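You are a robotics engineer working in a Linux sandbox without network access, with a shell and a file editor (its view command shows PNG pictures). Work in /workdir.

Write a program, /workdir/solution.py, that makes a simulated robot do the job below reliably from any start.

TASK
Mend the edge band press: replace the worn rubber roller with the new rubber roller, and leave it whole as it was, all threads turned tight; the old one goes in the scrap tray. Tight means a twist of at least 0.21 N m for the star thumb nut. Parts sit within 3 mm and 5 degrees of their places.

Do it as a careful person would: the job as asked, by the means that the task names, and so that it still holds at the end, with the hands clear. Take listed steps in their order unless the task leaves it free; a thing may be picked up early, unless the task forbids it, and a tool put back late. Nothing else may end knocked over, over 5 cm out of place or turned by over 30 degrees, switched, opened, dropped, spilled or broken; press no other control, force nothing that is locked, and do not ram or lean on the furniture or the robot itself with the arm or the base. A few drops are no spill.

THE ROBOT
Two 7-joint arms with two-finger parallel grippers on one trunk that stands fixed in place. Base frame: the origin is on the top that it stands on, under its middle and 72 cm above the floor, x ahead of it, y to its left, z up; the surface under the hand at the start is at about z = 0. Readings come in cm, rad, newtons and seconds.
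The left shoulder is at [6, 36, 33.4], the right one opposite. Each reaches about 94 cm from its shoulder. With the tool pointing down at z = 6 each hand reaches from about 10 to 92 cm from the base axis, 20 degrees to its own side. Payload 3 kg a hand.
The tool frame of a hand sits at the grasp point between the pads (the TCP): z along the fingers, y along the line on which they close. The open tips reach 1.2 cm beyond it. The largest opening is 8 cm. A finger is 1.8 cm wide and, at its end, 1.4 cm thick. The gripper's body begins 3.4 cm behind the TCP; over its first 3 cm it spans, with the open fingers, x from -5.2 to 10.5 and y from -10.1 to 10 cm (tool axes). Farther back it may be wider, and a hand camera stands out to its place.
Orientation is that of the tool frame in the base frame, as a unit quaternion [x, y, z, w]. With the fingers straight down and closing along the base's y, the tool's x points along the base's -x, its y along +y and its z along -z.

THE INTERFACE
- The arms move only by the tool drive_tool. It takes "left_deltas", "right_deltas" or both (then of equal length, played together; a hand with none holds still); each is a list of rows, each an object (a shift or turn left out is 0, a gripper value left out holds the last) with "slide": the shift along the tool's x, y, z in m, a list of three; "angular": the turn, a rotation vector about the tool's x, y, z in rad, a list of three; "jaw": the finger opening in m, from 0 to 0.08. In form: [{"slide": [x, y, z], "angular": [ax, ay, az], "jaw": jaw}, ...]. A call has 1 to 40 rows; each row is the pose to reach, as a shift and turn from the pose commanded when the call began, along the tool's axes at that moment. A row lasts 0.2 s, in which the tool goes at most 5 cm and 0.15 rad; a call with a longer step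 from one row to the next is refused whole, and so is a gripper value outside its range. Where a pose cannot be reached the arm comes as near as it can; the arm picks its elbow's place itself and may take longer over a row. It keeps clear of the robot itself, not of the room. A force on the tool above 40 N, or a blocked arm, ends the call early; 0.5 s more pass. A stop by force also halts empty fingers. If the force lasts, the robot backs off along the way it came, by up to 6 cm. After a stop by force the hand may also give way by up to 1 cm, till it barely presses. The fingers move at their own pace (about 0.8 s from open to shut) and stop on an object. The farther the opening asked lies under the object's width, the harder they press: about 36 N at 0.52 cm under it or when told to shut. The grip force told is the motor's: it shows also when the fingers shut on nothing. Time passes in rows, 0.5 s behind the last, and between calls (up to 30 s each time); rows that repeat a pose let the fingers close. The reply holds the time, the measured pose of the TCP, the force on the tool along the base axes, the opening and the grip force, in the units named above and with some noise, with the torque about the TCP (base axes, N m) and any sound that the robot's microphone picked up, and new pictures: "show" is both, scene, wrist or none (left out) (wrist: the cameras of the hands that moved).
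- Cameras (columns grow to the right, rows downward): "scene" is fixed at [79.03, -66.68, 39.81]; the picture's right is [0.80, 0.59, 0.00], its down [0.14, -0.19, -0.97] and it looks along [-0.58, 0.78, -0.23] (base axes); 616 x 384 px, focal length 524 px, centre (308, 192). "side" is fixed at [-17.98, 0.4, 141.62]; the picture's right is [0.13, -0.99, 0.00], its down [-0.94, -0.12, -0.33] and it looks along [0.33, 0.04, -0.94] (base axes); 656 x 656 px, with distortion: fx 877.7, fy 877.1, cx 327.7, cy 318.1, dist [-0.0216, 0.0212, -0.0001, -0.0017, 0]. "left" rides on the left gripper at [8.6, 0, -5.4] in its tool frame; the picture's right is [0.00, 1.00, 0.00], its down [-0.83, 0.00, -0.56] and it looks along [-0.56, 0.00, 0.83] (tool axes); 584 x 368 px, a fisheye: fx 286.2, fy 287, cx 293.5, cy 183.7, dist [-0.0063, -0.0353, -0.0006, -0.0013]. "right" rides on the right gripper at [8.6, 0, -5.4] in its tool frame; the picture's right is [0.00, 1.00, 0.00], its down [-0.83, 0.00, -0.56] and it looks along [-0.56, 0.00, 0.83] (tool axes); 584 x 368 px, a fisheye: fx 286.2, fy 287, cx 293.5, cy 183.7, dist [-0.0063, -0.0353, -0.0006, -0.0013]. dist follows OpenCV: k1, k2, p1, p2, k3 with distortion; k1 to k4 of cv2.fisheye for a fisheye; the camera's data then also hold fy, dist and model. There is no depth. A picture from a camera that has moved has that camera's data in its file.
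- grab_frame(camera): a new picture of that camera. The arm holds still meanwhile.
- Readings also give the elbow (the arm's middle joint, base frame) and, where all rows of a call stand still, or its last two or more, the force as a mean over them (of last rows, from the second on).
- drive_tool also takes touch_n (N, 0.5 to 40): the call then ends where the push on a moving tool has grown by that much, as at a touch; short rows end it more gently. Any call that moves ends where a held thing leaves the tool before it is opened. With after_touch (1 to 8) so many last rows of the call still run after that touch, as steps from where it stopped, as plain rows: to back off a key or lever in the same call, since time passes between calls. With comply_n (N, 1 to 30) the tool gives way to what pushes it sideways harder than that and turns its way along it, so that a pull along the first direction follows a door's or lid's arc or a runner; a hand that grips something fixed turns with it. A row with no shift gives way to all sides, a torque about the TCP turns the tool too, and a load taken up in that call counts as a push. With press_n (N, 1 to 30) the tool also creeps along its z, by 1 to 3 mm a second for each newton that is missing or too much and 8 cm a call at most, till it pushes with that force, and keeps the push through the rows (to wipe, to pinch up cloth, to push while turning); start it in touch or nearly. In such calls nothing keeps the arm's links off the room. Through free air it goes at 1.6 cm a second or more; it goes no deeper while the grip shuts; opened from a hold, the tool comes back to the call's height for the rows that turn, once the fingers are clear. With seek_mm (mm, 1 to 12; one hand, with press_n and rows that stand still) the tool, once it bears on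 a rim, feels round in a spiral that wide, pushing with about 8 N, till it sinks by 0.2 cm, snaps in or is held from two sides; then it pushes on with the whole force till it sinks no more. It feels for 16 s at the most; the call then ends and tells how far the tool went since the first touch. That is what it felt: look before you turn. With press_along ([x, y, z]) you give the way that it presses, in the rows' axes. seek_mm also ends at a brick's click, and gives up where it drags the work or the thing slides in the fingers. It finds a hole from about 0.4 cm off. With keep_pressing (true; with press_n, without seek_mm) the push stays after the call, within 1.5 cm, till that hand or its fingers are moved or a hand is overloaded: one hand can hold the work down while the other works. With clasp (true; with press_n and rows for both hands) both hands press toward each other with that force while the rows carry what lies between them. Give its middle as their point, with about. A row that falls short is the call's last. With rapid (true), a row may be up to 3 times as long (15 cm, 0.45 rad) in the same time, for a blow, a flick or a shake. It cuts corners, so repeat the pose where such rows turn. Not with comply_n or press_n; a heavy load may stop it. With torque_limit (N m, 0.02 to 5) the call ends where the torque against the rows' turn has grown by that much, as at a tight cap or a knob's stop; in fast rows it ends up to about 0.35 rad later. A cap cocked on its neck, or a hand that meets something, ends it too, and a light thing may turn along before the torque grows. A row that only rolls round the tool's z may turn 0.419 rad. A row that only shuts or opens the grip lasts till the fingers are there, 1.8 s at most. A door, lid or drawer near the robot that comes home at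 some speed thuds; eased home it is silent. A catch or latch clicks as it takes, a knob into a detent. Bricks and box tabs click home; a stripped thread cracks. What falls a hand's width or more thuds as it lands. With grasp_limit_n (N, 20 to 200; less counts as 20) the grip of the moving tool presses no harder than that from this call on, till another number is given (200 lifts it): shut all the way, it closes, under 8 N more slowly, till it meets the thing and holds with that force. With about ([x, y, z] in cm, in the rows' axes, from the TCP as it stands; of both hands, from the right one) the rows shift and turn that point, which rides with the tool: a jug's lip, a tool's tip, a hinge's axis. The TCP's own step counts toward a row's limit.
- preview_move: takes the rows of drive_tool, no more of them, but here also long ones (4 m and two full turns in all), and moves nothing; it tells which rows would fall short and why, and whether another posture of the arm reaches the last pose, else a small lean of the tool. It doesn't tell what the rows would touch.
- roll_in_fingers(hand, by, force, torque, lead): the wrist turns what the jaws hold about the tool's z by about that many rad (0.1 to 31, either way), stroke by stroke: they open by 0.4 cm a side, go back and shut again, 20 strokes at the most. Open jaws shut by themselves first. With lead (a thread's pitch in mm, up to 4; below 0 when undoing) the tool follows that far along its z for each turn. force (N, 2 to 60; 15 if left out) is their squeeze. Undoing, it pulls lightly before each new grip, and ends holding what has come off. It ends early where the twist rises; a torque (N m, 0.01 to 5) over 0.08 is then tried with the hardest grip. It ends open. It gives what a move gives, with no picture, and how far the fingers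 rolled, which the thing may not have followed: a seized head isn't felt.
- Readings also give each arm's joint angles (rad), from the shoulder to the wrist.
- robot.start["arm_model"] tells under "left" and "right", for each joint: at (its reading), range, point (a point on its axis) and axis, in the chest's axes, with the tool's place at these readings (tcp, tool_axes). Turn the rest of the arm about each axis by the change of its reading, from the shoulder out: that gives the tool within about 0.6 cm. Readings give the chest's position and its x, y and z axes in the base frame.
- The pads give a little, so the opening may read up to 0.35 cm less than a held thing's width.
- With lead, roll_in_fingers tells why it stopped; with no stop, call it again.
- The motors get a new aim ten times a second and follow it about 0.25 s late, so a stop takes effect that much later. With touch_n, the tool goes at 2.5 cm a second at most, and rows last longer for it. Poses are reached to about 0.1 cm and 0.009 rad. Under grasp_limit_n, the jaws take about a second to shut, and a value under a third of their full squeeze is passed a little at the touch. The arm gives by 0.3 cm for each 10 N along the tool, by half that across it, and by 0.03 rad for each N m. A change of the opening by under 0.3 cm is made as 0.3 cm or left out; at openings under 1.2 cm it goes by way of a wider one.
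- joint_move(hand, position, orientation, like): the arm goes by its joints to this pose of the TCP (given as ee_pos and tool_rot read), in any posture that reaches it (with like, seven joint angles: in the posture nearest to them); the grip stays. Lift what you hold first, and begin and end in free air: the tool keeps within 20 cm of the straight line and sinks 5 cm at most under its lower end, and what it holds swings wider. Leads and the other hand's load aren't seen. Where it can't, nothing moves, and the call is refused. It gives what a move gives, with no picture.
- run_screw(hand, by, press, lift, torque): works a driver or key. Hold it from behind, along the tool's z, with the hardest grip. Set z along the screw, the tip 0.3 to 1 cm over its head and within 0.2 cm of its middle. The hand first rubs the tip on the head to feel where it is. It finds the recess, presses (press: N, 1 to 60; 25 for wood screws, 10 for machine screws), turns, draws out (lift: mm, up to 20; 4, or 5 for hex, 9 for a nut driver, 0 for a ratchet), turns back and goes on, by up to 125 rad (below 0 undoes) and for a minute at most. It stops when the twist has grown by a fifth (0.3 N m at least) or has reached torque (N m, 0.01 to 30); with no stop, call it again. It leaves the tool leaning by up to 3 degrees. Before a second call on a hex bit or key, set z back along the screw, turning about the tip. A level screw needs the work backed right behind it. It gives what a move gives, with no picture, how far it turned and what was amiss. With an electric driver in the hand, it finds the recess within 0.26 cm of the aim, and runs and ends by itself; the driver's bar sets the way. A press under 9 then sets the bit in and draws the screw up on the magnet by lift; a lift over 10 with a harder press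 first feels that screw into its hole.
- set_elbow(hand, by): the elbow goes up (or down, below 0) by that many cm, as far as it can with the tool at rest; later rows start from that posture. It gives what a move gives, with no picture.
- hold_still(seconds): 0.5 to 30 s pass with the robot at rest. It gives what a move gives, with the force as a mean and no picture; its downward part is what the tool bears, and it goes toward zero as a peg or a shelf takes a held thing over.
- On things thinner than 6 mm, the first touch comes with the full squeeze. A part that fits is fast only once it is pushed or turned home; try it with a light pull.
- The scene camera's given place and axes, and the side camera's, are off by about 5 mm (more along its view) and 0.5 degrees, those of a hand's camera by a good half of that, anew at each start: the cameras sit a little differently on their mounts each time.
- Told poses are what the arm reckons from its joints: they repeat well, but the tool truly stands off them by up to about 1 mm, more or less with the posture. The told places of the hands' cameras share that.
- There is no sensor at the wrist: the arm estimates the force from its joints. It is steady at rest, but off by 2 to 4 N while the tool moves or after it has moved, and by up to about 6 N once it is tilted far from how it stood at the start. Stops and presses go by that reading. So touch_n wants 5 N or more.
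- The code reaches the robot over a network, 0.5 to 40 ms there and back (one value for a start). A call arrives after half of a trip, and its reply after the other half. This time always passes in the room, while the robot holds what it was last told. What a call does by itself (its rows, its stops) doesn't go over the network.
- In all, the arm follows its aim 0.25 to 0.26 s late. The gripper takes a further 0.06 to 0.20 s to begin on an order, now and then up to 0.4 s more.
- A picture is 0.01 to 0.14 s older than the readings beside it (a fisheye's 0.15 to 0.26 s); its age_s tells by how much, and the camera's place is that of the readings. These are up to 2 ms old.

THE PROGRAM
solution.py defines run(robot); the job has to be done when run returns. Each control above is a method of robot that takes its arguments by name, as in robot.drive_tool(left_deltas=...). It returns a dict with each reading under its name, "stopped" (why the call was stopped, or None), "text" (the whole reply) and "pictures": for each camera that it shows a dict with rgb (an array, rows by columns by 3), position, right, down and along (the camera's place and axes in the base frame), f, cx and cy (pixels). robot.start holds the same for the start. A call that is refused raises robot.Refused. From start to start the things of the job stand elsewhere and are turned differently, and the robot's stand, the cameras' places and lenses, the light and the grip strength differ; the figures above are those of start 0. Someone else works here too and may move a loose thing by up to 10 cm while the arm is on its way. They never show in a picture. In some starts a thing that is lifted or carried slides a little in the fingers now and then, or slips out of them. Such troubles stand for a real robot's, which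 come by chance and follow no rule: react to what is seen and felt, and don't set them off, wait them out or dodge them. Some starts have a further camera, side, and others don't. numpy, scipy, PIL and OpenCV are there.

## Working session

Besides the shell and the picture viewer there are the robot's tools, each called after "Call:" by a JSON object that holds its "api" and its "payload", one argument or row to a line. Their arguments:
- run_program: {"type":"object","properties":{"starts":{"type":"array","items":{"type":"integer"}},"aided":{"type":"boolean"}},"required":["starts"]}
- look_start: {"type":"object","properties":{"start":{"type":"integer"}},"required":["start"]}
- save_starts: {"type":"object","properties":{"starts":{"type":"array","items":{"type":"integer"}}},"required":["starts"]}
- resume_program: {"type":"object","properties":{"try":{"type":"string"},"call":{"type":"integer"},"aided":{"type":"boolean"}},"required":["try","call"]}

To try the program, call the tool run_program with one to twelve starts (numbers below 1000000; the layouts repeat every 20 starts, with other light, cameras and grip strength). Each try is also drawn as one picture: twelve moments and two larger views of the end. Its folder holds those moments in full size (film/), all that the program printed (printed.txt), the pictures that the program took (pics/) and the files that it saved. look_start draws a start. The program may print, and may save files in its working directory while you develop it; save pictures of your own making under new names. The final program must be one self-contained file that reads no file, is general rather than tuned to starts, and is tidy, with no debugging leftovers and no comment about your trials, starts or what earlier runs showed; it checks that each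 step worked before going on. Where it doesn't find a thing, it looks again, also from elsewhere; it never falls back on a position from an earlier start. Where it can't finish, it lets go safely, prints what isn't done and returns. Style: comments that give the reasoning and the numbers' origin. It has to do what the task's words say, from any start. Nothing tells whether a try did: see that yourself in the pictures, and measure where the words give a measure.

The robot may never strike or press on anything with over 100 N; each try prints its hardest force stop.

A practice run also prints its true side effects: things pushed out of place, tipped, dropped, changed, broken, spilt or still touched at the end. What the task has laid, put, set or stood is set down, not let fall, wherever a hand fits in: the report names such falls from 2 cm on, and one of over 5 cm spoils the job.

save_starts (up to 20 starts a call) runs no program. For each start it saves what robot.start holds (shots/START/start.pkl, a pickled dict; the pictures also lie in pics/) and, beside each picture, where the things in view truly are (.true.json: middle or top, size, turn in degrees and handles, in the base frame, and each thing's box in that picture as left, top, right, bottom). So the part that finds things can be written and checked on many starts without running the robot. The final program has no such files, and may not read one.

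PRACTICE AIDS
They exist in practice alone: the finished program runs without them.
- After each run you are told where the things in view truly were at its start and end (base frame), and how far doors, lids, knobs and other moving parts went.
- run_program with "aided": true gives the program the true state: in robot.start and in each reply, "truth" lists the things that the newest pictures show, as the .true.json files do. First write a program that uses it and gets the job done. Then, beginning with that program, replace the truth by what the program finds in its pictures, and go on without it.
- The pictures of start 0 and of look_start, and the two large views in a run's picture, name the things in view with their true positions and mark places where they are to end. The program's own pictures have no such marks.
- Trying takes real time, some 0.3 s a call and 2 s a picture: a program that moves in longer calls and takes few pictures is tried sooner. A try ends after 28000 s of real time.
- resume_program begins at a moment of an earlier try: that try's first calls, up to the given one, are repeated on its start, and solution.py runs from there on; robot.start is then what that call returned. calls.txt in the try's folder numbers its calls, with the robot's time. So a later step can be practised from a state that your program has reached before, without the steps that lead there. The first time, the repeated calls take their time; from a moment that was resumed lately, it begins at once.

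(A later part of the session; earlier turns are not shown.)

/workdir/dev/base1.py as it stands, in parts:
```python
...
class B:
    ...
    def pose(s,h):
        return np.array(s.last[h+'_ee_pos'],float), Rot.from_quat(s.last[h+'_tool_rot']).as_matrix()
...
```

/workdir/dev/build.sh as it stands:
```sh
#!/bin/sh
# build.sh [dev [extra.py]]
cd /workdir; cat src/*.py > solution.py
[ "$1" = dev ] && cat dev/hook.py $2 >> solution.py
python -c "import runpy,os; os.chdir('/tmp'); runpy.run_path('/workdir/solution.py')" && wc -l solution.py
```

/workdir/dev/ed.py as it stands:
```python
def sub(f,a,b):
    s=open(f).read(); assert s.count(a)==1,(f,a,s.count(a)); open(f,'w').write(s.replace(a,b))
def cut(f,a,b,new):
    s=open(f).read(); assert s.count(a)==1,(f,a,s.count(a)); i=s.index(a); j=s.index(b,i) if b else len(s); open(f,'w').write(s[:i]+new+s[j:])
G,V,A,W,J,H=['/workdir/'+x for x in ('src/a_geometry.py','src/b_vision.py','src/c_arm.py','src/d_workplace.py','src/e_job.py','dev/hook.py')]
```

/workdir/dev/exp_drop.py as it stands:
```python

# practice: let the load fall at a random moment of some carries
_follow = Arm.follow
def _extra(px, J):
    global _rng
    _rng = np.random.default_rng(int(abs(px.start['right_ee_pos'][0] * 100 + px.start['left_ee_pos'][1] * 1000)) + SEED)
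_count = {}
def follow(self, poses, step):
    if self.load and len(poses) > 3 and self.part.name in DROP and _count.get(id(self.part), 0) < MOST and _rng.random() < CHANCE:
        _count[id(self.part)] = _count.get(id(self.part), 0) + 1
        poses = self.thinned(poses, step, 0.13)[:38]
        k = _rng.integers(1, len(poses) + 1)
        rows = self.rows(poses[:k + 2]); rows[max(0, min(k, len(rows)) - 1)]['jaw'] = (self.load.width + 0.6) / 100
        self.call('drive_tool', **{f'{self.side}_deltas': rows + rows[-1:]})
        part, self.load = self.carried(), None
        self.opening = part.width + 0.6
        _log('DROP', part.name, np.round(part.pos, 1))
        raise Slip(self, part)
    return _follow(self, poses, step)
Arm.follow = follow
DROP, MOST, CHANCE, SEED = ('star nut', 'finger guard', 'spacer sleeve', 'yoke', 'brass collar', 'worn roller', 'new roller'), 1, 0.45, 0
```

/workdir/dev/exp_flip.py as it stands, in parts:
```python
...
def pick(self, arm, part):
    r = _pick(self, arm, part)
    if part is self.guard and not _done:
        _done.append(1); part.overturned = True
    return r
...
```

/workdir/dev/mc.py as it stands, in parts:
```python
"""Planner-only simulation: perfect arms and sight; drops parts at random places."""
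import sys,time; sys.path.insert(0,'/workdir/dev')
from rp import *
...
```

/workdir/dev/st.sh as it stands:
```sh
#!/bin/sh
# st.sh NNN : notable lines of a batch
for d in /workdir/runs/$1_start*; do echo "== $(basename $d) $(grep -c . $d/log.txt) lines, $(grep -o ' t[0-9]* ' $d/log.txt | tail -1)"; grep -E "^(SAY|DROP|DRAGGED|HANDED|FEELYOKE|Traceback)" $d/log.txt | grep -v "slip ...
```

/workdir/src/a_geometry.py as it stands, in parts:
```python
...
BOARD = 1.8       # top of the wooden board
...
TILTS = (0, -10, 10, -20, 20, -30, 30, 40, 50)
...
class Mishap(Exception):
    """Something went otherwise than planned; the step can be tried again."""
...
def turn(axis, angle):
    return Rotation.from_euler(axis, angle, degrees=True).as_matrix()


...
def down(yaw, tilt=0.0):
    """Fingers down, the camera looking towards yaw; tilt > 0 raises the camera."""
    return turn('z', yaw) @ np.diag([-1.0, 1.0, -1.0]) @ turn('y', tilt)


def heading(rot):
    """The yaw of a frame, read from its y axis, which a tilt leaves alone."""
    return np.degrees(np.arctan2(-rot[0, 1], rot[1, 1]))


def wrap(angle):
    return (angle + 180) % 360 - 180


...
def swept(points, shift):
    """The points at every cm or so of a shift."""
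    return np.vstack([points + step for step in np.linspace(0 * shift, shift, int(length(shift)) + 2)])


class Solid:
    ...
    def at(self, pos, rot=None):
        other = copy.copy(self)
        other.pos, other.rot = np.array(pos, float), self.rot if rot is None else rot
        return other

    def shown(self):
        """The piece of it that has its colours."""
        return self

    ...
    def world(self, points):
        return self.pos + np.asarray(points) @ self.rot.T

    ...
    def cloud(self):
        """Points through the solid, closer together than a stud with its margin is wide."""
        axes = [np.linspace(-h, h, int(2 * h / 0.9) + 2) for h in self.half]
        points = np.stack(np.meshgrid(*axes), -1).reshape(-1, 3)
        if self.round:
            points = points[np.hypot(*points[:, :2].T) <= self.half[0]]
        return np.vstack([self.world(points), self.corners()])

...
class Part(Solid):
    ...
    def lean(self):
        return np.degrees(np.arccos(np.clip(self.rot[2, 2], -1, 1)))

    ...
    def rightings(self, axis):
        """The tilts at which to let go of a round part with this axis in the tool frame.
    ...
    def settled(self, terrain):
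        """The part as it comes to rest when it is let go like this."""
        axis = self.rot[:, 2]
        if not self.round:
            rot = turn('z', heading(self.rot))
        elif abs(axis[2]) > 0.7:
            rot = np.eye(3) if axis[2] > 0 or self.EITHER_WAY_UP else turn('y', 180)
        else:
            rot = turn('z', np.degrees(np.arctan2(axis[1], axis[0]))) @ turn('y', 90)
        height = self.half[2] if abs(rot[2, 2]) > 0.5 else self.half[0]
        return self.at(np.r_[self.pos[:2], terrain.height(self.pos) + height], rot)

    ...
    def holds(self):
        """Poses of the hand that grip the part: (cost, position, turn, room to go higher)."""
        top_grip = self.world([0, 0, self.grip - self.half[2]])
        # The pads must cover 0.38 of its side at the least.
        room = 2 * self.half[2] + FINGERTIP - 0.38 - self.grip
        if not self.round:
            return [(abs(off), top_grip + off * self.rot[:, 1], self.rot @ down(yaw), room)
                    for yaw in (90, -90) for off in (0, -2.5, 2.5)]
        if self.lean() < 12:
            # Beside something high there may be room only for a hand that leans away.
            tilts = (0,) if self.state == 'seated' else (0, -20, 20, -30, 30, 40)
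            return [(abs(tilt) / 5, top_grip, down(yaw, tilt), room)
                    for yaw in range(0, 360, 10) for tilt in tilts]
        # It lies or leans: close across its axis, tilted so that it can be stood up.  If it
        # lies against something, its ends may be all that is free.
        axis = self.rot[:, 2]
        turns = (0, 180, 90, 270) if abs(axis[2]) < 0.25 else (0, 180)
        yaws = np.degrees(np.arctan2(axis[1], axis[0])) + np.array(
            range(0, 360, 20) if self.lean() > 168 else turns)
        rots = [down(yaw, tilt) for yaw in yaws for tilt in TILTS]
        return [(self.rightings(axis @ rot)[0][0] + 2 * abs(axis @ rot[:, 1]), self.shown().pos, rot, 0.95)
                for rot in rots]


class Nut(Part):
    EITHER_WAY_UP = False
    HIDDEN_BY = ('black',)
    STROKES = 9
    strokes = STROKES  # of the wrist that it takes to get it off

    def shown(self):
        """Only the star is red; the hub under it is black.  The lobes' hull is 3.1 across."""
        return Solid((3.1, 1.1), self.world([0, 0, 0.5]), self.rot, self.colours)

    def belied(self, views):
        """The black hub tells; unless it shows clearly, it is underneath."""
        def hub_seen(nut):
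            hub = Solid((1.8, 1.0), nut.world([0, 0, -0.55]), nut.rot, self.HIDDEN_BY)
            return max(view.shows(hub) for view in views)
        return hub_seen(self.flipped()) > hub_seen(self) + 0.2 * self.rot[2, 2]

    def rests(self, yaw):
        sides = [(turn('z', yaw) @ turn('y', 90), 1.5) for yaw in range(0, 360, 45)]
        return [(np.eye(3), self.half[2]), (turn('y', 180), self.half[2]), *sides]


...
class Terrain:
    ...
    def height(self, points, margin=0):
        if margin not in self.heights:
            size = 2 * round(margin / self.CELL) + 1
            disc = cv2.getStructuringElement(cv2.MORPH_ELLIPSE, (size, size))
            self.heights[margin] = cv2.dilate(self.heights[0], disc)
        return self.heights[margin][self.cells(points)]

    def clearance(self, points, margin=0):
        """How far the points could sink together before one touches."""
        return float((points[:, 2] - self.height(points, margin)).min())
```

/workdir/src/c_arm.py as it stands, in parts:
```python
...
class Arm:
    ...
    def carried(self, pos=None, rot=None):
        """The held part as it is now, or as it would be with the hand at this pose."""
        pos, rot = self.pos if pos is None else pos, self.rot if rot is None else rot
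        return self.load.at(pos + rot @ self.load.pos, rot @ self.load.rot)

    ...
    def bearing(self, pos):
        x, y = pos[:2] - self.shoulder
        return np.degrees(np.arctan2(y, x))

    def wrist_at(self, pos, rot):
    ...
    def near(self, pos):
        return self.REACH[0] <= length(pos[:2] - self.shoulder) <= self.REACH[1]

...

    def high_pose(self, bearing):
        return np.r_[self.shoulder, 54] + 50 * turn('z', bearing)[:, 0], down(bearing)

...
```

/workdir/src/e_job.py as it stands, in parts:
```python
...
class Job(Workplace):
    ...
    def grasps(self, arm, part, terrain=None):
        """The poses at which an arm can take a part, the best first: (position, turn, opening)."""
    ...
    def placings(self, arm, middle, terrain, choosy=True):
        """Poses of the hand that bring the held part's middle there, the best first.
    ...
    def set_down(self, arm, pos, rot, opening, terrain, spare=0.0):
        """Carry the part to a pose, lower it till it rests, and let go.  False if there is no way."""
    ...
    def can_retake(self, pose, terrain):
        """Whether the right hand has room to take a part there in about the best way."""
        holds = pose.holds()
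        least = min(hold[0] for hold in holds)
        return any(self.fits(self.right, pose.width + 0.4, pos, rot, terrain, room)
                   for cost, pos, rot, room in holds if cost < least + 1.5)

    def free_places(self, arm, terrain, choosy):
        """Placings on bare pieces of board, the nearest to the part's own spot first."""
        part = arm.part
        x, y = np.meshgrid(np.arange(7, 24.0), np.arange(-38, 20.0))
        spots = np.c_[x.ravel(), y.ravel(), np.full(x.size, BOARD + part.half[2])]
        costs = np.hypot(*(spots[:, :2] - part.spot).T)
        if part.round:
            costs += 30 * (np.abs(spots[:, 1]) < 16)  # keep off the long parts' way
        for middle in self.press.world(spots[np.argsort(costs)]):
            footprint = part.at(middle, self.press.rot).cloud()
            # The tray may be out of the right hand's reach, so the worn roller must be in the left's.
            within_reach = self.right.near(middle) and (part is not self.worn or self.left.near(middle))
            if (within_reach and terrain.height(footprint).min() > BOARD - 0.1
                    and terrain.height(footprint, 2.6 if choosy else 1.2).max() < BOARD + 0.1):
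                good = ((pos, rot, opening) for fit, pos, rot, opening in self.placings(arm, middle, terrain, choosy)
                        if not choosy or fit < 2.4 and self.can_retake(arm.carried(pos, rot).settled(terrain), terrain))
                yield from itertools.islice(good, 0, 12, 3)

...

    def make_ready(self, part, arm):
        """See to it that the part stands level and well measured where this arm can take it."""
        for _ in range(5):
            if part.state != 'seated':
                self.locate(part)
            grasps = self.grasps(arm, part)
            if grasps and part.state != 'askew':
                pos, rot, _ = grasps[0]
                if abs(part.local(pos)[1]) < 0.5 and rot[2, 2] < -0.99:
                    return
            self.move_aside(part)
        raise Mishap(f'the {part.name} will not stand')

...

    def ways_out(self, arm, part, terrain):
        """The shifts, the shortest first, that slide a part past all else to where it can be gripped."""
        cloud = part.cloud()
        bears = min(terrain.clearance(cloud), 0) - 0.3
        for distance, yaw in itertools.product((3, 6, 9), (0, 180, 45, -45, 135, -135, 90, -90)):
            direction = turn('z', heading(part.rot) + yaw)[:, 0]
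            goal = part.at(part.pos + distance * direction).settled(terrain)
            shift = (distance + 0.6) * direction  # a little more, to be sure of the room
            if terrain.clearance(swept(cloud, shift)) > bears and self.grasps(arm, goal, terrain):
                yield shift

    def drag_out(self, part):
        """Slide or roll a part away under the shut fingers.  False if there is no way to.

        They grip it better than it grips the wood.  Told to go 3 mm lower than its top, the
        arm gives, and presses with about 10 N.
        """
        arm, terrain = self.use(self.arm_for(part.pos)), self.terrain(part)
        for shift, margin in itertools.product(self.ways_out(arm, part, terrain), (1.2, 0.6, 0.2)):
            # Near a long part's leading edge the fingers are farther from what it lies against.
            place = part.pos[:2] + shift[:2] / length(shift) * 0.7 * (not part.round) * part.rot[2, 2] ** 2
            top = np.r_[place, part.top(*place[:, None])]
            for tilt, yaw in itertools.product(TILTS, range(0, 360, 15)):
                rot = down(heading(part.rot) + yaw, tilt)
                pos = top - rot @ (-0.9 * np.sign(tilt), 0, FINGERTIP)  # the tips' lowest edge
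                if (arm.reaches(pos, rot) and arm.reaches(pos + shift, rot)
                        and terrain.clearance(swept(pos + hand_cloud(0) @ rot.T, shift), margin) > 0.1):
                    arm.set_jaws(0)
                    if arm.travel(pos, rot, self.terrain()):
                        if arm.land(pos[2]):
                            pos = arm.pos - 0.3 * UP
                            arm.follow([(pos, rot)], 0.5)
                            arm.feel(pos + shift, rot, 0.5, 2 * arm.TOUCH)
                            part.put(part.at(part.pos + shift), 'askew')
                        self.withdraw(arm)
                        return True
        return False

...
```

```bash
cd /workdir; cat > /tmp/e5.py <<'EOF'
import sys; sys.path.insert(0,'/workdir/dev')
from ed import *
cut(G,"        # It lies or leans: close across its axis","\n\nclass Nut",'''        # It lies or leans: close across its axis, tilted so that it can be stood up.  If it
        # lies against something, its ends may be all that is free.  The fingertips must pass
        # the widest place of a round side by 0.3; a side that stands upright needs less.
        axis = self.rot[:, 2]
        if self.lean() > 168:
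            turns, room = range(0, 360, 20), 1.1
        else:
            turns, room = (0, 180, 90, 270) if abs(axis[2]) < 0.25 else (0, 180), 0.95
        rots = [down(bearing(axis) + more, tilt) for more in turns for tilt in TILTS]
        costs = [self.rightings(axis @ rot)[0][0] + 2 * abs(axis @ rot[:, 1]) for rot in rots]
        return [(cost, self.shown().pos, rot, room) for cost, rot in zip(costs, rots)]
''')
sub(G,'''def wrap(angle):''','''def bearing(vector):
    """The yaw towards which a vector points."""
    return np.degrees(np.arctan2(vector[1], vector[0]))


def wrap(angle):''')
sub(G,"rot = turn('z', np.degrees(np.arctan2(axis[1], axis[0]))) @ turn('y', 90)","rot = turn('z', bearing(axis)) @ turn('y', 90)")
sub(A,'''        x, y = pos[:2] - self.shoulder
        return np.degrees(np.arctan2(y, x))
''','''        return bearing(pos[:2] - self.shoulder)
''')
sub(A,'''    def high_pose(self, bearing):
        return np.r_[self.shoulder, 54] + 50 * turn('z', bearing)[:, 0], down(bearing)''','''    def high_pose(self, yaw):
        return np.r_[self.shoulder, 54] + 50 * turn('z', yaw)[:, 0], down(yaw)''')
cut(J,"    def free_places(self","    def make_ready",'''    def free_spots(self, part, terrain, gap):
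        """Places with a gap of bare board round the part, the nearest to its own spot first."""
        x, y = np.meshgrid(np.arange(7, 24.0), np.arange(-38, 20.0))
        spots = np.c_[x.ravel(), y.ravel(), np.full(x.size, BOARD + part.half[2])]
        costs = np.hypot(*(spots[:, :2] - part.spot).T)
        if part.round:
            costs += 30 * (np.abs(spots[:, 1]) < 16)  # keep off the long parts' way
        # The tray may be out of the right hand's reach, so the left must get at the worn roller.
        arms = (self.right, self.left) if part is self.worn else (self.right,)
        for middle in self.press.world(spots[np.argsort(costs)]):
            footprint = part.at(middle, self.press.rot).cloud()
            if (all(arm.near(middle) for arm in arms) and terrain.height(footprint).min() > BOARD - 0.1
                    and terrain.height(footprint, gap).max() < BOARD + 0.1):
                yield middle

    def free_places(self, arm, terrain, choosy):
        """Placings on the board; choosy ones leave the part upright and easy to take again."""
        spots = self.free_spots(arm.part, terrain, 2.6 if choosy else 1.2)
        for middle in itertools.islice(spots, 150):
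            for fit, pos, rot, opening in self.placings(arm, middle, terrain, choosy)[:12:3]:
                if not choosy or fit < 2.4 and self.can_retake(arm.carried(pos, rot), terrain):
                    yield pos, rot, opening

    def lay_by(self, arm, spare=0.0):
        terrain = self.terrain()
        for choosy in (True, False):
            for placing in itertools.islice(self.free_places(arm, terrain, choosy), 16):
                if self.set_down(arm, *placing, terrain, spare):
                    return
        raise Mishap(f'there is no free place for the {arm.part.name}')

''')
sub(J,'''        """Whether the right hand has room to take a part there in about the best way."""
        holds = pose.holds()
''','''        """Whether the right hand has room to take a part let go there in about the best way."""
        holds = pose.settled(terrain).holds()
''')
EOF
python /tmp/e5.py; dev/build.sh; cat dev/rp.py | head -30; nproc; (timeout 560 python dev/mc.py 1 8 > /tmp/mc1.txt 2>&1 &  timeout 560 python dev/mc.py 2 8 > /tmp/mc2.txt 2>&1; wait); cat /tmp/mc1.txt /tmp/mc2.txt | cut -c1-170
```

```text
1867 solution.py
"""Offline replay helpers: load saved views into a Job."""
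import pickle, sys, glob, types, numpy as np, cv2
src = ''.join(open(f).read() for f in sorted(glob.glob('/workdir/src/*.py')))
S = types.ModuleType('S'); exec(compile(src, 'S', 'exec'), S.__dict__)
class Fake:
    start = pickle.load(open('/workdir/shots/0/start.pkl', 'rb'))
def load(path, job=None):
    n, side, pic, mount, wood, press, things, truth = pickle.load(open(path, 'rb'))
    if job is None:
        job = S.Job(Fake())
        if press: job.press = S.Solid((0, 0), *press)
        for p, (pos, rot, st) in zip(job.things, things): p.pos, p.rot, p.state = pos, rot, st
    v = S.View(pic, mount); v.wood = wood; v.truth = truth; v.side = side
    return job, v
PAL = dict(wood=(200,170,120), red=(255,0,0), orange=(255,130,0), yellow=(255,255,0), green=(0,170,0), blue=(0,0,255), brown=(110,50,20), steel=(200,200,220), black=(0,0,0))
def classes(v):
    out = np.zeros(v.rgb.shape, np.uint8)
    for k in S.COLOURS: out[v.coloured((k,))] = PAL.get(k, (255, 0, 255))
    return out
def draw(v, img, part, col=(0,255,0), s=1, o=(0, 0)):
    px = (v.project(part.shown().outline(v.eye)) - o + 0.5) * s
    cv2.polylines(img, [np.rint(px).astype(np.int32)], True, col, 1)
def crop(v, img, pos, r=45, s=3):
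    c = np.rint(v.project(pos)).astype(int); pad = cv2.copyMakeBorder(img.astype(np.uint8), 300, 300, 300, 300, 0)
    return cv2.resize(pad[c[1]-r+300:c[1]+r+300, c[0]-r+300:c[0]+r+300], None, fx=s, fy=s, interpolation=cv2.INTER_NEAREST), c - r
def save(rows, name='/workdir/pics/t.png'):
    w = max(sum(i.shape[1] for i in r) for r in rows)
    im = np.vstack([np.pad(np.hstack(r), ((0, 0), (0, w - sum(i.shape[1] for i in r)), (0, 0))) for r in rows])
    cv2.imwrite(name, im[..., ::-1].astype(np.uint8))
2
layout 0 3s [ 15. -22.] [ 10. -25.] [20.  0.] [ 16. -16.] [ 20. -19.] [13.  0.] [ 15. -28.] [ 10. -18.]
layout 1 2s [ 10. -18.] [ 15. -21.] [20.  0.] [  8. -23.] [ 17. -16.] [13.  0.] [ 11. -27.] [ -3. -19.]
    new roller [ 4.7 -2.4  6. ] 90 -118 dmll  3s
    star nut [ -5.8 -15.7   2.8] 180 0 lmll  3s
layout 2 2s [ 10. -18.] [ 15. -21.] [20.  0.] [  8. -23.] [ 17. -16.] [13.  0.] [ 12. -26.] [ -8.1 -18.6]
layout 4 2s [ 10. -17.] [ 11. -23.] [20.  0.] [ 15. -18.] [ 17. -23.] [13.  0.] [ 20. -17.] [  4.6 -20.5]
layout 6 2s [ 11. -17.] [ 16. -20.] [20.  0.] [ 15. -26.] [ 20. -16.] [13.  0.] [ 20. -24.] [ -7.8 -16.6]
layout 13 3s [ 10. -18.] [ 15. -21.] [20.  0.] [  8. -23.] [ 17. -16.] [ 21. -25.] [ 12. -26.] [ 9.2 -4.2]
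layout 14 3s [ 15. -22.] [ 10. -25.] [20.  0.] [ 16. -16.] [ 20. -19.] [13.  0.] [ 15. -28.] [ 10. -18.]
layout 15 2s [ 14. -20.] [ 10. -25.] [20.  0.] [ 18. -16.] [ 16. -25.] [13.  0.] [ 20. -21.] [  8.4 -16.7]
    star nut [ 7.  -9.5  3.4] 90 -113 dmll  3s
layout 17 2s [ 11. -17.] [ 13. -23.] [20.  0.] [ 17. -18.] [ 10. -28.] [13.  0.] [ 19. -23.] [  6.2 -21.3]
    star nut [  7.1 -17.    2.8] 180 0 lmll  4s
bad 0 of 72
layout 0 3s [ 15. -22.] [ 10. -25.] [20.  0.] [ 16. -16.] [ 20. -19.] [13.  0.] [ 15. -28.] [ 10. -18.]
    finger guard [21.4  1.8  2. ] 0 1 dmdmdmdm there is no room to grip the finger guard 5s
    finger guard [18.8 -0.   2. ] 0 -5 dmdmdmdm there is no room to grip the finger guard 4s
layout 1 2s [ 10. -18.] [ 15. -21.] [20.  0.] [  8. -23.] [ 17. -16.] [13.  0.] [ 11. -27.] [ -3. -19.]
    yoke [11.  -2.   2.2] 0 2 dmdmd!lmd!lm there is no room to grip the yoke 6s
layout 2 2s [ 10. -18.] [ 15. -21.] [20.  0.] [  8. -23.] [ 17. -16.] [13.  0.] [ 12. -26.] [ -8.1 -18.6]
    finger guard [18.6 -0.4  2. ] 0 -3 dmdmdmdm there is no room to grip the finger guard 5s
layout 4 2s [ 10. -17.] [ 11. -23.] [20.  0.] [ 15. -18.] [ 17. -23.] [13.  0.] [ 20. -17.] [  4.6 -20.5]
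layout 6 2s [ 11. -17.] [ 16. -20.] [20.  0.] [ 15. -26.] [ 20. -16.] [13.  0.] [ 20. -24.] [ -7.8 -16.6]
    spacer sleeve [ 12.7 -21.8   2.8] 90 -1 d!lmdmll  5s
    finger guard [18.7  2.5  2. ] 0 -5 dmdml  3s
layout 13 2s [ 10. -18.] [ 15. -21.] [20.  0.] [  8. -23.] [ 17. -16.] [ 21. -25.] [ 12. -26.] [ 9.2 -4.2]
layout 14 3s [ 15. -22.] [ 10. -25.] [20.  0.] [ 16. -16.] [ 20. -19.] [13.  0.] [ 15. -28.] [ 10. -18.]
layout 15 2s [ 14. -20.] [ 10. -25.] [20.  0.] [ 18. -16.] [ 16. -25.] [13.  0.] [ 20. -21.] [  8.4 -16.7]
    yoke [ 8.6 -3.   2.2] 0 5 d!lmd!lmd!lmd!lm there is no room to grip the yoke 6s
layout 17 2s [ 11. -17.] [ 13. -23.] [20.  0.] [ 17. -18.] [ 10. -28.] [13.  0.] [ 19. -23.] [  6.2 -21.3]
    finger guard [17.6 -1.4  2. ] 0 -3 dmdmdmdm there is no room to grip the finger guard 5s
bad 6 of 72
```

```bash
cd /workdir; cat > /tmp/e6.py <<'EOF'
import sys; sys.path.insert(0,'/workdir/dev')
from ed import *
cut(J,"    def ways_out(self","    def drag_out",'''    def ways_out(self, arm, part, terrain):
        """Shifts, the shortest first, that slide a part past all else to where it can be gripped."""
        cloud = part.cloud()
        bears = min(terrain.clearance(cloud), 0) - 0.3
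        for distance, yaw in itertools.product(np.arange(1, 10, 0.7), range(0, 360, 45)):
            direction = turn('z', heading(part.rot) + yaw)[:, 0]
            # It may end a little short of the aim or beyond it.
            goals = (part.at(part.pos + (distance + off) * direction) for off in (-0.35, 0.35))
            if (terrain.clearance(swept(cloud, distance * direction)) > bears
                    and all(self.grasps(arm, goal.settled(terrain), terrain) for goal in goals)):
                yield distance * direction

''')
EOF
python /tmp/e6.py; dev/build.sh;  (timeout 560 python dev/mc.py 3 12 > /tmp/mc1.txt 2>&1 &  timeout 560 python dev/mc.py 2 12 > /tmp/mc2.txt 2>&1; wait); cat /tmp/mc1.txt /tmp/mc2.txt | cut -c1-170 | sed -E 's/^(layout [0-9]+).*/\1/'
```

```text
1868 solution.py
layout 0
    finger guard [8.2 0.6 2. ] 0 2 d!lmd!lmd!lmd!lm there is no room to grip the finger guard 6s
layout 1
    finger guard [8.  0.7 2. ] 0 1 d!lmd!lmd!lmd!lm there is no room to grip the finger guard 7s
    spacer sleeve [2.7 2.8 4.8] 90 28 d!lmd!lmd!lmd!lm there is no room to grip the spacer sleeve 35s
layout 2
layout 4
    finger guard [ 8.6 -1.3  2. ] 0 1 d!lmd!lmd!lmd!lm there is no room to grip the finger guard 6s
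    spacer sleeve [-3.3 -6.3  4.8] 90 125 dmll  5s
layout 6
layout 13
    star nut [-4.4  3.8  5.4] 90 53 dmll  4s
layout 14
layout 15
layout 17
bad 4 of 108
layout 0
layout 1
layout 2
layout 4
layout 6
    spacer sleeve [ -3.6 -17.2   2.8] 90 1 lmll  3s
layout 13
    spacer sleeve [ 17.7 -22.6   2.8] 90 -139  there is no free place for the yoke 2s
    spacer sleeve [ 8.1 13.7  2.8] 90 76 d!lmd!lmd!lmd!lm there is no room to grip the spacer sleeve 12s
layout 14
layout 15
layout 17
bad 2 of 108
```

```bash
cd /workdir; cat dev/exp_drop.py > /tmp/x.py; sed 's/and not _done:/and not _done and (_done.append(1) or _rng.random() < 0.3):/' dev/exp_flip.py >> /tmp/x.py; tail -12 /tmp/x.py; dev/build.sh dev /tmp/x.py
```

```text
Arm.follow = follow
DROP, MOST, CHANCE, SEED = ('star nut', 'finger guard', 'spacer sleeve', 'yoke', 'brass collar', 'worn roller', 'new roller'), 1, 0.45, 0

# practice: turn the guard over when it is first taken off
_pick = Job.pick
_done = []
def pick(self, arm, part):
    r = _pick(self, arm, part)
    if part is self.guard and not _done and (_done.append(1) or _rng.random() < 0.3):
        _done.append(1); part.overturned = True
    return r
Job.pick = pick
1986 solution.py
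```

Call:
{"api": "run_program", "payload": {
  "starts": [26,27,36,41,42,43],
  "aided": true
}}

```text
start 26: the program ran to its end; ended at 1937 s after 1208 calls; force stops 2, the hardest at 58 N; side effects: none; picture: runs/024_start26/film.png
truly, at the start (base frame, cm): steel roller middle [22.9, 23.0, 6.8], turned -90.0 degrees; steel roller middle [22.9, 13.0, 6.8], turned -90.0 degrees; new rubber roller middle [15.1, 1.4, 3.8], turned 167.0 degrees; brass collar middle [22.9, 18.0, 8.8], turned -90.0 degrees; roller yoke middle [22.9, 18.0, 9.8], turned -90.0 degrees; spacer sleeve middle [22.9, 8.2, 11.1], turned -90.0 degrees; finger guard middle [22.9, 18.0, 12.3], turned -90.0 degrees; star thumb nut middle [22.9, 27.8, 13.6], turned -90.0 degrees; star thumb nut middle [22.9, 8.2, 13.6], turned -90.0 degrees; worn rubber roller middle [22.9, 18.0, 6.2], turned -90.0 degrees; scrap top [27.2, -7.4, 2.2], turned 51.0 degrees; lid middle [76.0, 16.0, 23.6], turned 70.0 degrees; hinge leaflet middle [59.4, -4.5, 13.3], turned -90.0 degrees; press leaflet middle [59.4, 40.5, 13.3], turned -90.0 degrees; white spirit bottle middle [76.0, 16.0, 12.2], turned 70.0 degrees; press job board middle [31.9, 18.0, 1.9], turned -90.0 degrees
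truly, at the end (base frame, cm): steel roller middle [22.9, 23.0, 6.8], turned -90.0 degrees; steel roller middle [22.8, 13.0, 6.8], turned -90.0 degrees; new rubber roller middle [22.8, 18.0, 6.2], turned 177.0 degrees; brass collar middle [22.8, 18.0, 8.8], turned -123.0 degrees; roller yoke middle [22.8, 18.0, 9.8], turned -90.0 degrees; spacer sleeve middle [22.8, 8.3, 11.1], turned 20.0 degrees; finger guard middle [22.8, 18.0, 12.3], turned -90.0 degrees; star thumb nut middle [22.9, 27.8, 13.6], turned 13.0 degrees; star thumb nut middle [22.8, 8.2, 13.6], turned 127.0 degrees; worn rubber roller middle [36.6, -22.4, 4.2], turned 18.0 degrees; scrap top [36.8, -22.5, 2.2], turned 36.0 degrees; lid middle [76.0, 16.0, 23.6], turned 70.0 degrees
13 messages; last: The press is mended, and the worn roller is in the scrap tray.

start 27: the program ran to its end; ended at 1686 s after 983 calls; force stops 0; side effects: none; picture: runs/024_start27/film.png
truly, at the start (base frame, cm): steel roller middle [27.9, 8.0, 6.8], turned -90.0 degrees; steel roller middle [27.9, -2.0, 6.8], turned -90.0 degrees; new rubber roller middle [15.2, -18.4, 2.2], turned 94.0 degrees; brass collar middle [27.9, 3.0, 8.8], turned -90.0 degrees; roller yoke middle [27.9, 3.0, 9.8], turned -90.0 degrees; spacer sleeve middle [27.9, 12.8, 11.1], turned -90.0 degrees; spacer sleeve middle [27.9, -6.8, 11.1], turned -90.0 degrees; finger guard middle [27.9, 3.0, 12.3], turned -90.0 degrees; star thumb nut middle [27.9, 12.8, 13.6], turned -90.0 degrees; star thumb nut middle [27.9, -6.8, 13.6], turned -90.0 degrees; worn rubber roller middle [27.9, 3.0, 6.2], turned -90.0 degrees; scrap top [29.9, -21.3, 2.2], turned 6.0 degrees; press leaflet middle [64.4, 25.5, 13.3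], turned -90.0 degrees; lid middle [81.0, 1.0, 23.6], turned 70.0 degrees; hinge leaflet middle [64.4, -19.5, 13.3], turned -90.0 degrees; white spirit bottle middle [81.0, 1.0, 12.2], turned 70.0 degrees
truly, at the end (base frame, cm): steel roller middle [27.8, 7.9, 6.8], turned -90.0 degrees; steel roller middle [27.9, -2.1, 6.8], turned -90.0 degrees; new rubber roller middle [27.8, 2.9, 6.2], turned 88.0 degrees; brass collar middle [27.8, 2.9, 8.8], turned -57.0 degrees; roller yoke middle [27.8, 2.9, 9.8], turned -90.0 degrees; spacer sleeve middle [27.8, 12.7, 11.1], turned -64.0 degrees; spacer sleeve middle [27.9, -6.9, 11.1], turned -139.0 degrees; finger guard middle [27.8, 3.0, 12.3], turned -89.0 degrees; star thumb nut middle [27.8, 12.7, 13.6], turned -2.0 degrees; star thumb nut middle [27.9, -6.9, 13.6], turned 27.0 degrees; worn rubber roller middle [30.0, -21.7, 4.2], turned -149.0 degrees; scrap top [29.9, -21.3, 2.2], turned 6.0 degrees
9 messages; last: The press is mended, and the worn roller is in the scrap tray.

start 36: the program ran to its end; ended at 1768 s after 1062 calls; force stops 0; side effects: none; picture: runs/024_start36/film.png
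truly, at the start (base frame, cm): steel roller middle [27.9, 18.0, 6.8], turned -90.0 degrees; steel roller middle [27.9, 8.0, 6.8], turned -90.0 degrees; new rubber roller middle [30.6, -5.4, 3.8], turned 41.0 degrees; brass collar middle [27.9, 13.0, 8.8], turned -90.0 degrees; roller yoke middle [27.9, 13.0, 9.8], turned -90.0 degrees; spacer sleeve middle [27.9, 22.8, 11.1], turned -90.0 degrees; spacer sleeve middle [27.9, 3.2, 11.1], turned -90.0 degrees; finger guard middle [27.9, 13.0, 12.3], turned -90.0 degrees; star thumb nut middle [27.9, 22.8, 13.6], turned -90.0 degrees; star thumb nut middle [27.9, 3.2, 13.6], turned -90.0 degrees; worn rubber roller middle [27.9, 13.0, 6.2], turned -90.0 degrees; scrap top [28.9, -19.0, 2.2], turned -90.0 degrees; lid middle [81.0, 11.0, 23.6], turned 70.0 degrees; hinge leaflet middle [64.4, -9.5, 13.3], turned -90.0 degrees; press leaflet middle [64.4, 35.5, 13.3], turned -90.0 degrees; white spirit bottle middle [81.0, 11.0, 12.2], turned 70.0 degrees
truly, at the end (base frame, cm): steel roller middle [27.8, 18.0, 6.8], turned -90.0 degrees; steel roller middle [27.8, 8.0, 6.8], turned -90.0 degrees; new rubber roller middle [27.8, 13.0, 6.2], turned 21.0 degrees; brass collar middle [27.8, 13.0, 8.8], turned -82.0 degrees; roller yoke middle [27.7, 13.0, 9.8], turned -90.0 degrees; spacer sleeve middle [27.8, 22.9, 11.1], turned -61.0 degrees; spacer sleeve middle [27.7, 3.2, 11.1], turned -174.0 degrees; finger guard middle [27.7, 13.0, 12.3], turned -90.0 degrees; star thumb nut middle [27.8, 22.8, 13.6], turned 41.0 degrees; star thumb nut middle [27.8, 3.2, 13.6], turned -99.0 degrees; worn rubber roller middle [28.9, -19.1, 4.2], turned -179.0 degrees; scrap top [28.9, -19.0, 2.2], turned -90.0 degrees
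truly, parts that move: clamp screw turns from 0 (shut) to 1080 (open) degrees: 0 at the start, 0 to 0 on the way, 0 at the end
9 messages; last: The press is mended, and the worn roller is in the scrap tray.

start 41: the program ran to its end; ended at 1640 s after 984 calls; force stops 1, the hardest at 40 N; side effects: none; picture: runs/024_start41/film.png
truly, at the start (base frame, cm): steel roller middle [22.9, 23.0, 6.8], turned -90.0 degrees; steel roller middle [22.9, 13.0, 6.8], turned -90.0 degrees; new rubber roller middle [19.9, -1.0, 3.8], turned -90.0 degrees; brass collar middle [22.9, 18.0, 8.8], turned -90.0 degrees; roller yoke middle [22.9, 18.0, 9.8], turned -90.0 degrees; spacer sleeve middle [22.9, 27.8, 11.1], turned -90.0 degrees; spacer sleeve middle [22.9, 8.2, 11.1], turned -90.0 degrees; finger guard middle [22.9, 18.0, 12.3], turned -90.0 degrees; star thumb nut middle [22.9, 27.8, 13.6], turned -90.0 degrees; star thumb nut middle [22.9, 8.2, 13.6], turned -90.0 degrees; worn rubber roller middle [22.9, 18.0, 6.2], turned -90.0 degrees; lid middle [76.0, 16.0, 23.6], turned 70.0 degrees; press leaflet middle [59.4, 40.5, 13.3], turned -90.0 degrees; hinge leaflet middle [59.4, -4.5, 13.3], turned -90.0 degrees; white spirit bottle middle [76.0, 16.0, 12.2], turned 70.0 degrees
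truly, at the end (base frame, cm): steel roller middle [22.9, 23.0, 6.8], turned -90.0 degrees; steel roller middle [22.9, 13.0, 6.8], turned -90.0 degrees; new rubber roller middle [22.9, 18.0, 6.2], turned -80.0 degrees; brass collar middle [22.9, 18.0, 8.8], turned -83.0 degrees; roller yoke middle [22.9, 18.1, 9.8], turned -90.0 degrees; spacer sleeve middle [22.8, 27.8, 11.1], turned -52.0 degrees; spacer sleeve middle [22.8, 8.2, 11.1], turned -11.0 degrees; finger guard middle [22.9, 18.1, 12.3], turned -90.0 degrees; star thumb nut middle [22.9, 27.8, 13.6], turned -60.0 degrees; star thumb nut middle [22.9, 8.2, 13.6], turned -22.0 degrees; worn rubber roller middle [24.2, -13.8, 4.2], turned -152.0 degrees; scrap top [23.9, -14.0, 2.2], turned -90.0 degrees; lid middle [76.0, 16.0, 23.6], turned 70.0 degrees
9 messages; last: The press is mended, and the worn roller is in the scrap tray.

start 42: the program ran to its end; ended at 474 s after 266 calls; force stops 0; side effects: none; picture: runs/024_start42/film.png
truly, at the start (base frame, cm): steel roller middle [27.9, 18.0, 6.8], turned -90.0 degrees; steel roller middle [27.9, 8.0, 6.8], turned -90.0 degrees; new rubber roller middle [19.8, -5.6, 3.8], turned -106.0 degrees; brass collar middle [27.9, 13.0, 8.8], turned -90.0 degrees; roller yoke middle [27.9, 13.0, 9.8], turned -90.0 degrees; spacer sleeve middle [27.9, 22.8, 11.1], turned -90.0 degrees; spacer sleeve middle [27.9, 3.2, 11.1], turned -90.0 degrees; finger guard middle [27.9, 13.0, 12.3], turned -90.0 degrees; star thumb nut middle [27.9, 22.8, 13.6], turned -90.0 degrees; star thumb nut middle [27.9, 3.2, 13.6], turned -90.0 degrees; worn rubber roller middle [27.9, 13.0, 6.2], turned -90.0 degrees; scrap top [28.9, -19.0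, 2.2], turned -90.0 degrees; hinge leaflet middle [64.4, -9.5, 13.3], turned -90.0 degrees; lid middle [81.0, 11.0, 23.6], turned 70.0 degrees; white spirit bottle middle [81.0, 11.0, 12.2], turned 70.0 degrees; press leaflet middle [64.4, 35.5, 13.3], turned -90.0 degrees
truly, at the end (base frame, cm): steel roller middle [27.9, 18.0, 6.8], turned -90.0 degrees; steel roller middle [27.9, 8.0, 6.8], turned -90.0 degrees; new rubber roller middle [19.8, -5.6, 3.8], turned -106.0 degrees; brass collar middle [27.9, 13.0, 8.8], turned -90.0 degrees; roller yoke middle [27.9, 13.0, 9.8], turned -90.0 degrees; spacer sleeve middle [27.9, 22.8, 11.1], turned -90.0 degrees; spacer sleeve middle [27.9, 3.2, 11.1], turned -90.0 degrees; finger guard middle [42.0, -15.7, 3.3], turned 90.0 degrees; star thumb nut middle [41.8, -6.9, 2.9], turned 68.0 degrees; star thumb nut middle [38.2, -4.7, 3.4], turned 69.0 degrees; worn rubber roller middle [27.9, 13.0, 6.2], turned -90.0 degrees; scrap top [28.9, -19.0, 2.2], turned -90.0 degrees
4 messages; last: Stopped, as the star nut is not to be found.  Not done: finger guard taken off, spacer sleeve taken off, spacer sleeve taken off, yoke taken off, bras

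start 43: the program ran to its end; ended at 1460 s after 864 calls; force stops 0; side effects: none; picture: runs/024_start43/film.png
truly, at the start (base frame, cm): steel roller middle [22.9, 23.0, 6.8], turned -90.0 degrees; steel roller middle [22.9, 13.0, 6.8], turned -90.0 degrees; new rubber roller middle [22.9, -3.7, 3.8], turned 96.0 degrees; roller yoke middle [22.9, 18.0, 9.8], turned -90.0 degrees; spacer sleeve middle [22.9, 27.8, 11.1], turned -90.0 degrees; finger guard middle [22.9, 18.0, 12.3], turned -90.0 degrees; star thumb nut middle [22.9, 27.8, 13.6], turned -90.0 degrees; star thumb nut middle [22.9, 8.2, 13.6], turned -90.0 degrees; worn rubber roller middle [22.9, 18.0, 6.2], turned -90.0 degrees; scrap top [23.9, -14.0, 2.2], turned -90.0 degrees; hinge leaflet middle [59.4, -4.5, 13.3], turned -90.0 degrees; lid middle [76.0, 16.0, 23.6], turned 70.0 degrees; press leaflet middle [59.4, 40.5, 13.3], turned -90.0 degrees; white spirit bottle middle [76.0, 16.0, 12.2], turned 70.0 degrees
truly, at the end (base frame, cm): steel roller middle [22.9, 22.9, 6.8], turned -90.0 degrees; steel roller middle [22.9, 12.9, 6.8], turned -90.0 degrees; new rubber roller middle [22.9, 17.9, 6.2], turned 76.0 degrees; brass collar middle [22.9, 17.9, 8.8], turned -82.0 degrees; roller yoke middle [22.9, 17.9, 9.8], turned -90.0 degrees; spacer sleeve middle [22.9, 8.1, 11.1], turned 8.0 degrees; finger guard middle [22.8, 18.0, 12.3], turned -90.0 degrees; star thumb nut middle [22.9, 27.7, 13.6], turned -52.0 degrees; star thumb nut middle [22.9, 8.1, 13.6], turned -133.0 degrees; worn rubber roller middle [24.2, -14.0, 4.2], turned -90.0 degrees; scrap top [23.9, -14.0, 2.2], turned -90.0 degrees; lid middle [76.0, 16.0, 23.6], turned 70.0 degrees
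6 messages; last: The press is mended, and the worn roller is in the scrap tray.
```

```bash
cd /workdir; dev/st.sh 024 130
```

```text
== 024_start26 1021 lines,  t1937 
DROP star nut [35.1  4.8  6.8]
  ~the star nut slipped out of the fingers.
DROP worn roller [25.1  4.5 14. ]
  ~the worn roller slipped out of the fingers.
  ~the right hand was stopped on its way.
DRAGGED worn roller [ 33.7 -13.9   5.3] True
      3   ~something is in the way of the fingers at the worn roller.
  ~the fingers did not close on the new roller as they should.
DROP brass collar [37.1  0.7  5.4]
  ~the brass collar slipped out of the fingers.
DROP yoke [31.  18.   7.4]
  ~the yoke slipped out of the fingers.
DRAGGED yoke [34.8 18.1  2.2] True
DRAGGED yoke [34.8 18.   2.2] True
      2 DRAGGED yoke [34.8 18.1  2.2] True
  ~there is no room to grip the yoke.
DRAGGED yoke [34.8 18.1  2.2] True
DRAGGED yoke [34.9 18.1  2.2] True
DRAGGED yoke [35.9 18.2  2.2] True
DROP spacer sleeve [35.2 -5.   4.1]
  ~the spacer sleeve slipped out of the fingers.
DROP star nut [24.3  7.3 15.8]
  ~the star nut slipped out of the fingers.
DRAGGED star nut [ 42.5 -15.6   3.3] True
SAY The press is mended, and the worn roller is in the scrap tray.
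== 024_start27 812 lines,  t1686 
DROP new roller [ 32.  -15.5  10.4]
  ~the new roller slipped out of the fingers.
DROP star nut [ 37.8 -17.6   7.8]
  ~the star nut slipped out of the fingers.
DROP finger guard [42.4  3.1  3.7]
  ~the finger guard slipped out of the fingers.
DROP spacer sleeve [ 37.  -14.7   9.3]
  ~the spacer sleeve slipped out of the fingers.
  ~the fingers did not close on the spacer sleeve as they should.
DROP brass collar [ 43.1 -12.9   7.4]
  ~the brass collar slipped out of the fingers.
DROP worn roller [ 31.5 -11.8  12.8]
  ~the worn roller slipped out of the fingers.
DROP star nut [35.2  1.3  9.4]
  ~the star nut slipped out of the fingers.
SAY The press is mended, and the worn roller is in the scrap tray.
== 024_start36 879 lines,  t1768 
DROP spacer sleeve [39.7 -9.7  5. ]
  ~the spacer sleeve slipped out of the fingers.
DROP spacer sleeve [36.6  5.4  8.1]
  ~the spacer sleeve slipped out of the fingers.
DROP yoke [34.  13.   9.8]
  ~the yoke slipped out of the fingers.
FEELYOKE False level [31.75 12.81  4.2 ] 0
DRAGGED yoke [31.7 12.9  4.4] True
FEELYOKE False askew [31.73 12.88  4.36] 2
DRAGGED yoke [40.8 12.6  3.9] True
DRAGGED yoke [41.2 12.8  2.2] True
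DRAGGED yoke [41.1 12.9  2.2] True
  ~there is no room to grip the yoke.
DRAGGED yoke [33.5 13.3  2.7] True
DRAGGED yoke [40.9 12.8  2.2] True
DROP brass collar [36.4 -9.4  6.1]
  ~the brass collar slipped out of the fingers.
DROP worn roller [ 35.6 -15.4   8.2]
  ~the worn roller slipped out of the fingers.
DROP star nut [37.7  5.8  9.6]
  ~the star nut slipped out of the fingers.
DROP star nut [32.4 -0.7 14.4]
  ~the star nut slipped out of the fingers.
SAY The press is mended, and the worn roller is in the scrap tray.
== 024_start41 825 lines,  t1640 
DROP new roller [24.3 -0.6  5.6]
  ~the new roller slipped out of the fingers.
DROP star nut [38.9  0.1  3.8]
  ~the star nut slipped out of the fingers.
DROP spacer sleeve [28.2 17.4 11.1]
  ~the spacer sleeve slipped out of the fingers.
DROP brass collar [26.  10.2 12.4]
  ~the brass collar slipped out of the fingers.
DROP worn roller [38.6  3.2  6.8]
  ~the worn roller slipped out of the fingers.
DROP yoke [22.9 18.1 15.1]
  ~the yoke slipped out of the fingers.
FEELYOKE False askew [22.85 18.1  10.9 ] 0
DRAGGED yoke [35.9 19.   2.2] True
DROP finger guard [22.9 18.1 15. ]
  ~the finger guard slipped out of the fingers.
DRAGGED finger guard [36.2 17.7  3.2] True
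DRAGGED finger guard [36.4 17.8  2. ] True
DROP star nut [26.9  5.  14.5]
  ~the star nut slipped out of the fingers.
SAY The press is mended, and the worn roller is in the scrap tray.
== 024_start42 207 lines,  t474 
DROP star nut [31.2  0.6 15.3]
  ~the star nut slipped out of the fingers.
  ~the finger guard slipped out of the fingers.
DRAGGED finger guard [47.5 -8.9  3. ] True
DROP finger guard [ 42.1 -15.6  27.7]
  ~the finger guard slipped out of the fingers.
SAY Stopped, as the star nut is not to be found.  Not done: finger guard taken off, spacer sleeve taken off, spacer sleeve taken o
== 024_start43 731 lines,  t1460 
DROP star nut [38.8 -0.1  3.7]
  ~the star nut slipped out of the fingers.
DROP spacer sleeve [31.5 -1.2  7.7]
  ~the spacer sleeve slipped out of the fingers.
DROP spacer sleeve [38.6 -3.3  5.8]
  ~the spacer sleeve slipped out of the fingers.
  ~the yoke slipped out of the fingers.
DROP brass collar [32.4 -7.9  4.6]
  ~the brass collar slipped out of the fingers.
SAY The press is mended, and the worn roller is in the scrap tray.
```

```bash
cd /workdir; grep -n -E "^(SAY|DROP|DRAGGED|STEP|EXAM|BEST)" runs/024_start42/log.txt | cut -c1-190 | tail -42
```

```text
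1:STEP 0 t0 survey
22:STEP 34 t34 stand_new_roller
27:BEST 1.03 level
28:EXAM new roller True level [19.75 -5.54  3.8 ] lean 0 yaw 1.48 ('TRUE', [19.8, -5.6, 3.8], 0, -106.0, 'err', array([-0.05,  0.06, -0.  ]))
29:STEP 42 t43 take_off star nut
50:DROP star nut [31.2  0.6 15.3]
51:SAY Trying again, as the star nut slipped out of the fingers.
59:EXAM star nut False askew [31.21  0.63  4.85] lean 0 yaw -15.67 ('TRUE', [34.6, -11.2, 2.9], 180, -102.0, 'err', array([-3.39, 11.83,  1.95]))
67:BEST 0.74 level
68:EXAM star nut True askew [ 34.63 -11.11   2.85] lean 180 yaw -3.54 ('TRUE', [34.6, -11.2, 2.9], 180, -102.0, 'err', array([ 0.03,  0.09, -0.05]))
73:BEST 0.9 level
74:EXAM star nut True askew [ 34.63 -11.09   2.85] lean 180 yaw -1.07 ('TRUE', [34.6, -11.2, 2.9], 180, -102.0, 'err', array([ 0.03,  0.11, -0.05]))
90:STEP 114 t214 take_off star nut
117:STEP 143 t306 take_off finger guard
147:SAY Trying again, as the finger guard slipped out of the fingers.
157:BEST 0.97 askew
158:EXAM finger guard True askew [47.54 -8.88  2.96] lean 25 yaw -165.94 ('TRUE', [47.5, -9.0, 3.1], 155, 104.0, 'err', array([ 0.04,  0.12, -0.14]))
164:DRAGGED finger guard [47.5 -8.9  3. ] True
169:BEST 1.04 level
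170:EXAM finger guard True askew [48.16 -8.76  2.05] lean 0 yaw -169.89 ('TRUE', [48.2, -8.8, 2.1], 180, 100.0, 'err', array([-0.04,  0.04, -0.05]))
179:DROP finger guard [ 42.1 -15.6  27.7]
185:SAY Trying again, as the finger guard slipped out of the fingers.
193:EXAM star nut False askew [37.31 -4.88  6.  ] lean 0 yaw 101.45 ('TRUE', [38.2, -4.7, 3.4], 90, 69.0, 'err', array([-0.89, -0.18,  2.6 ]))
204:SAY Stopped, as the star nut is not to be found.  Not done: finger guard taken off, spacer sleeve taken off, spacer sleeve taken off, yoke taken off, brass collar taken off, worn roller 
```

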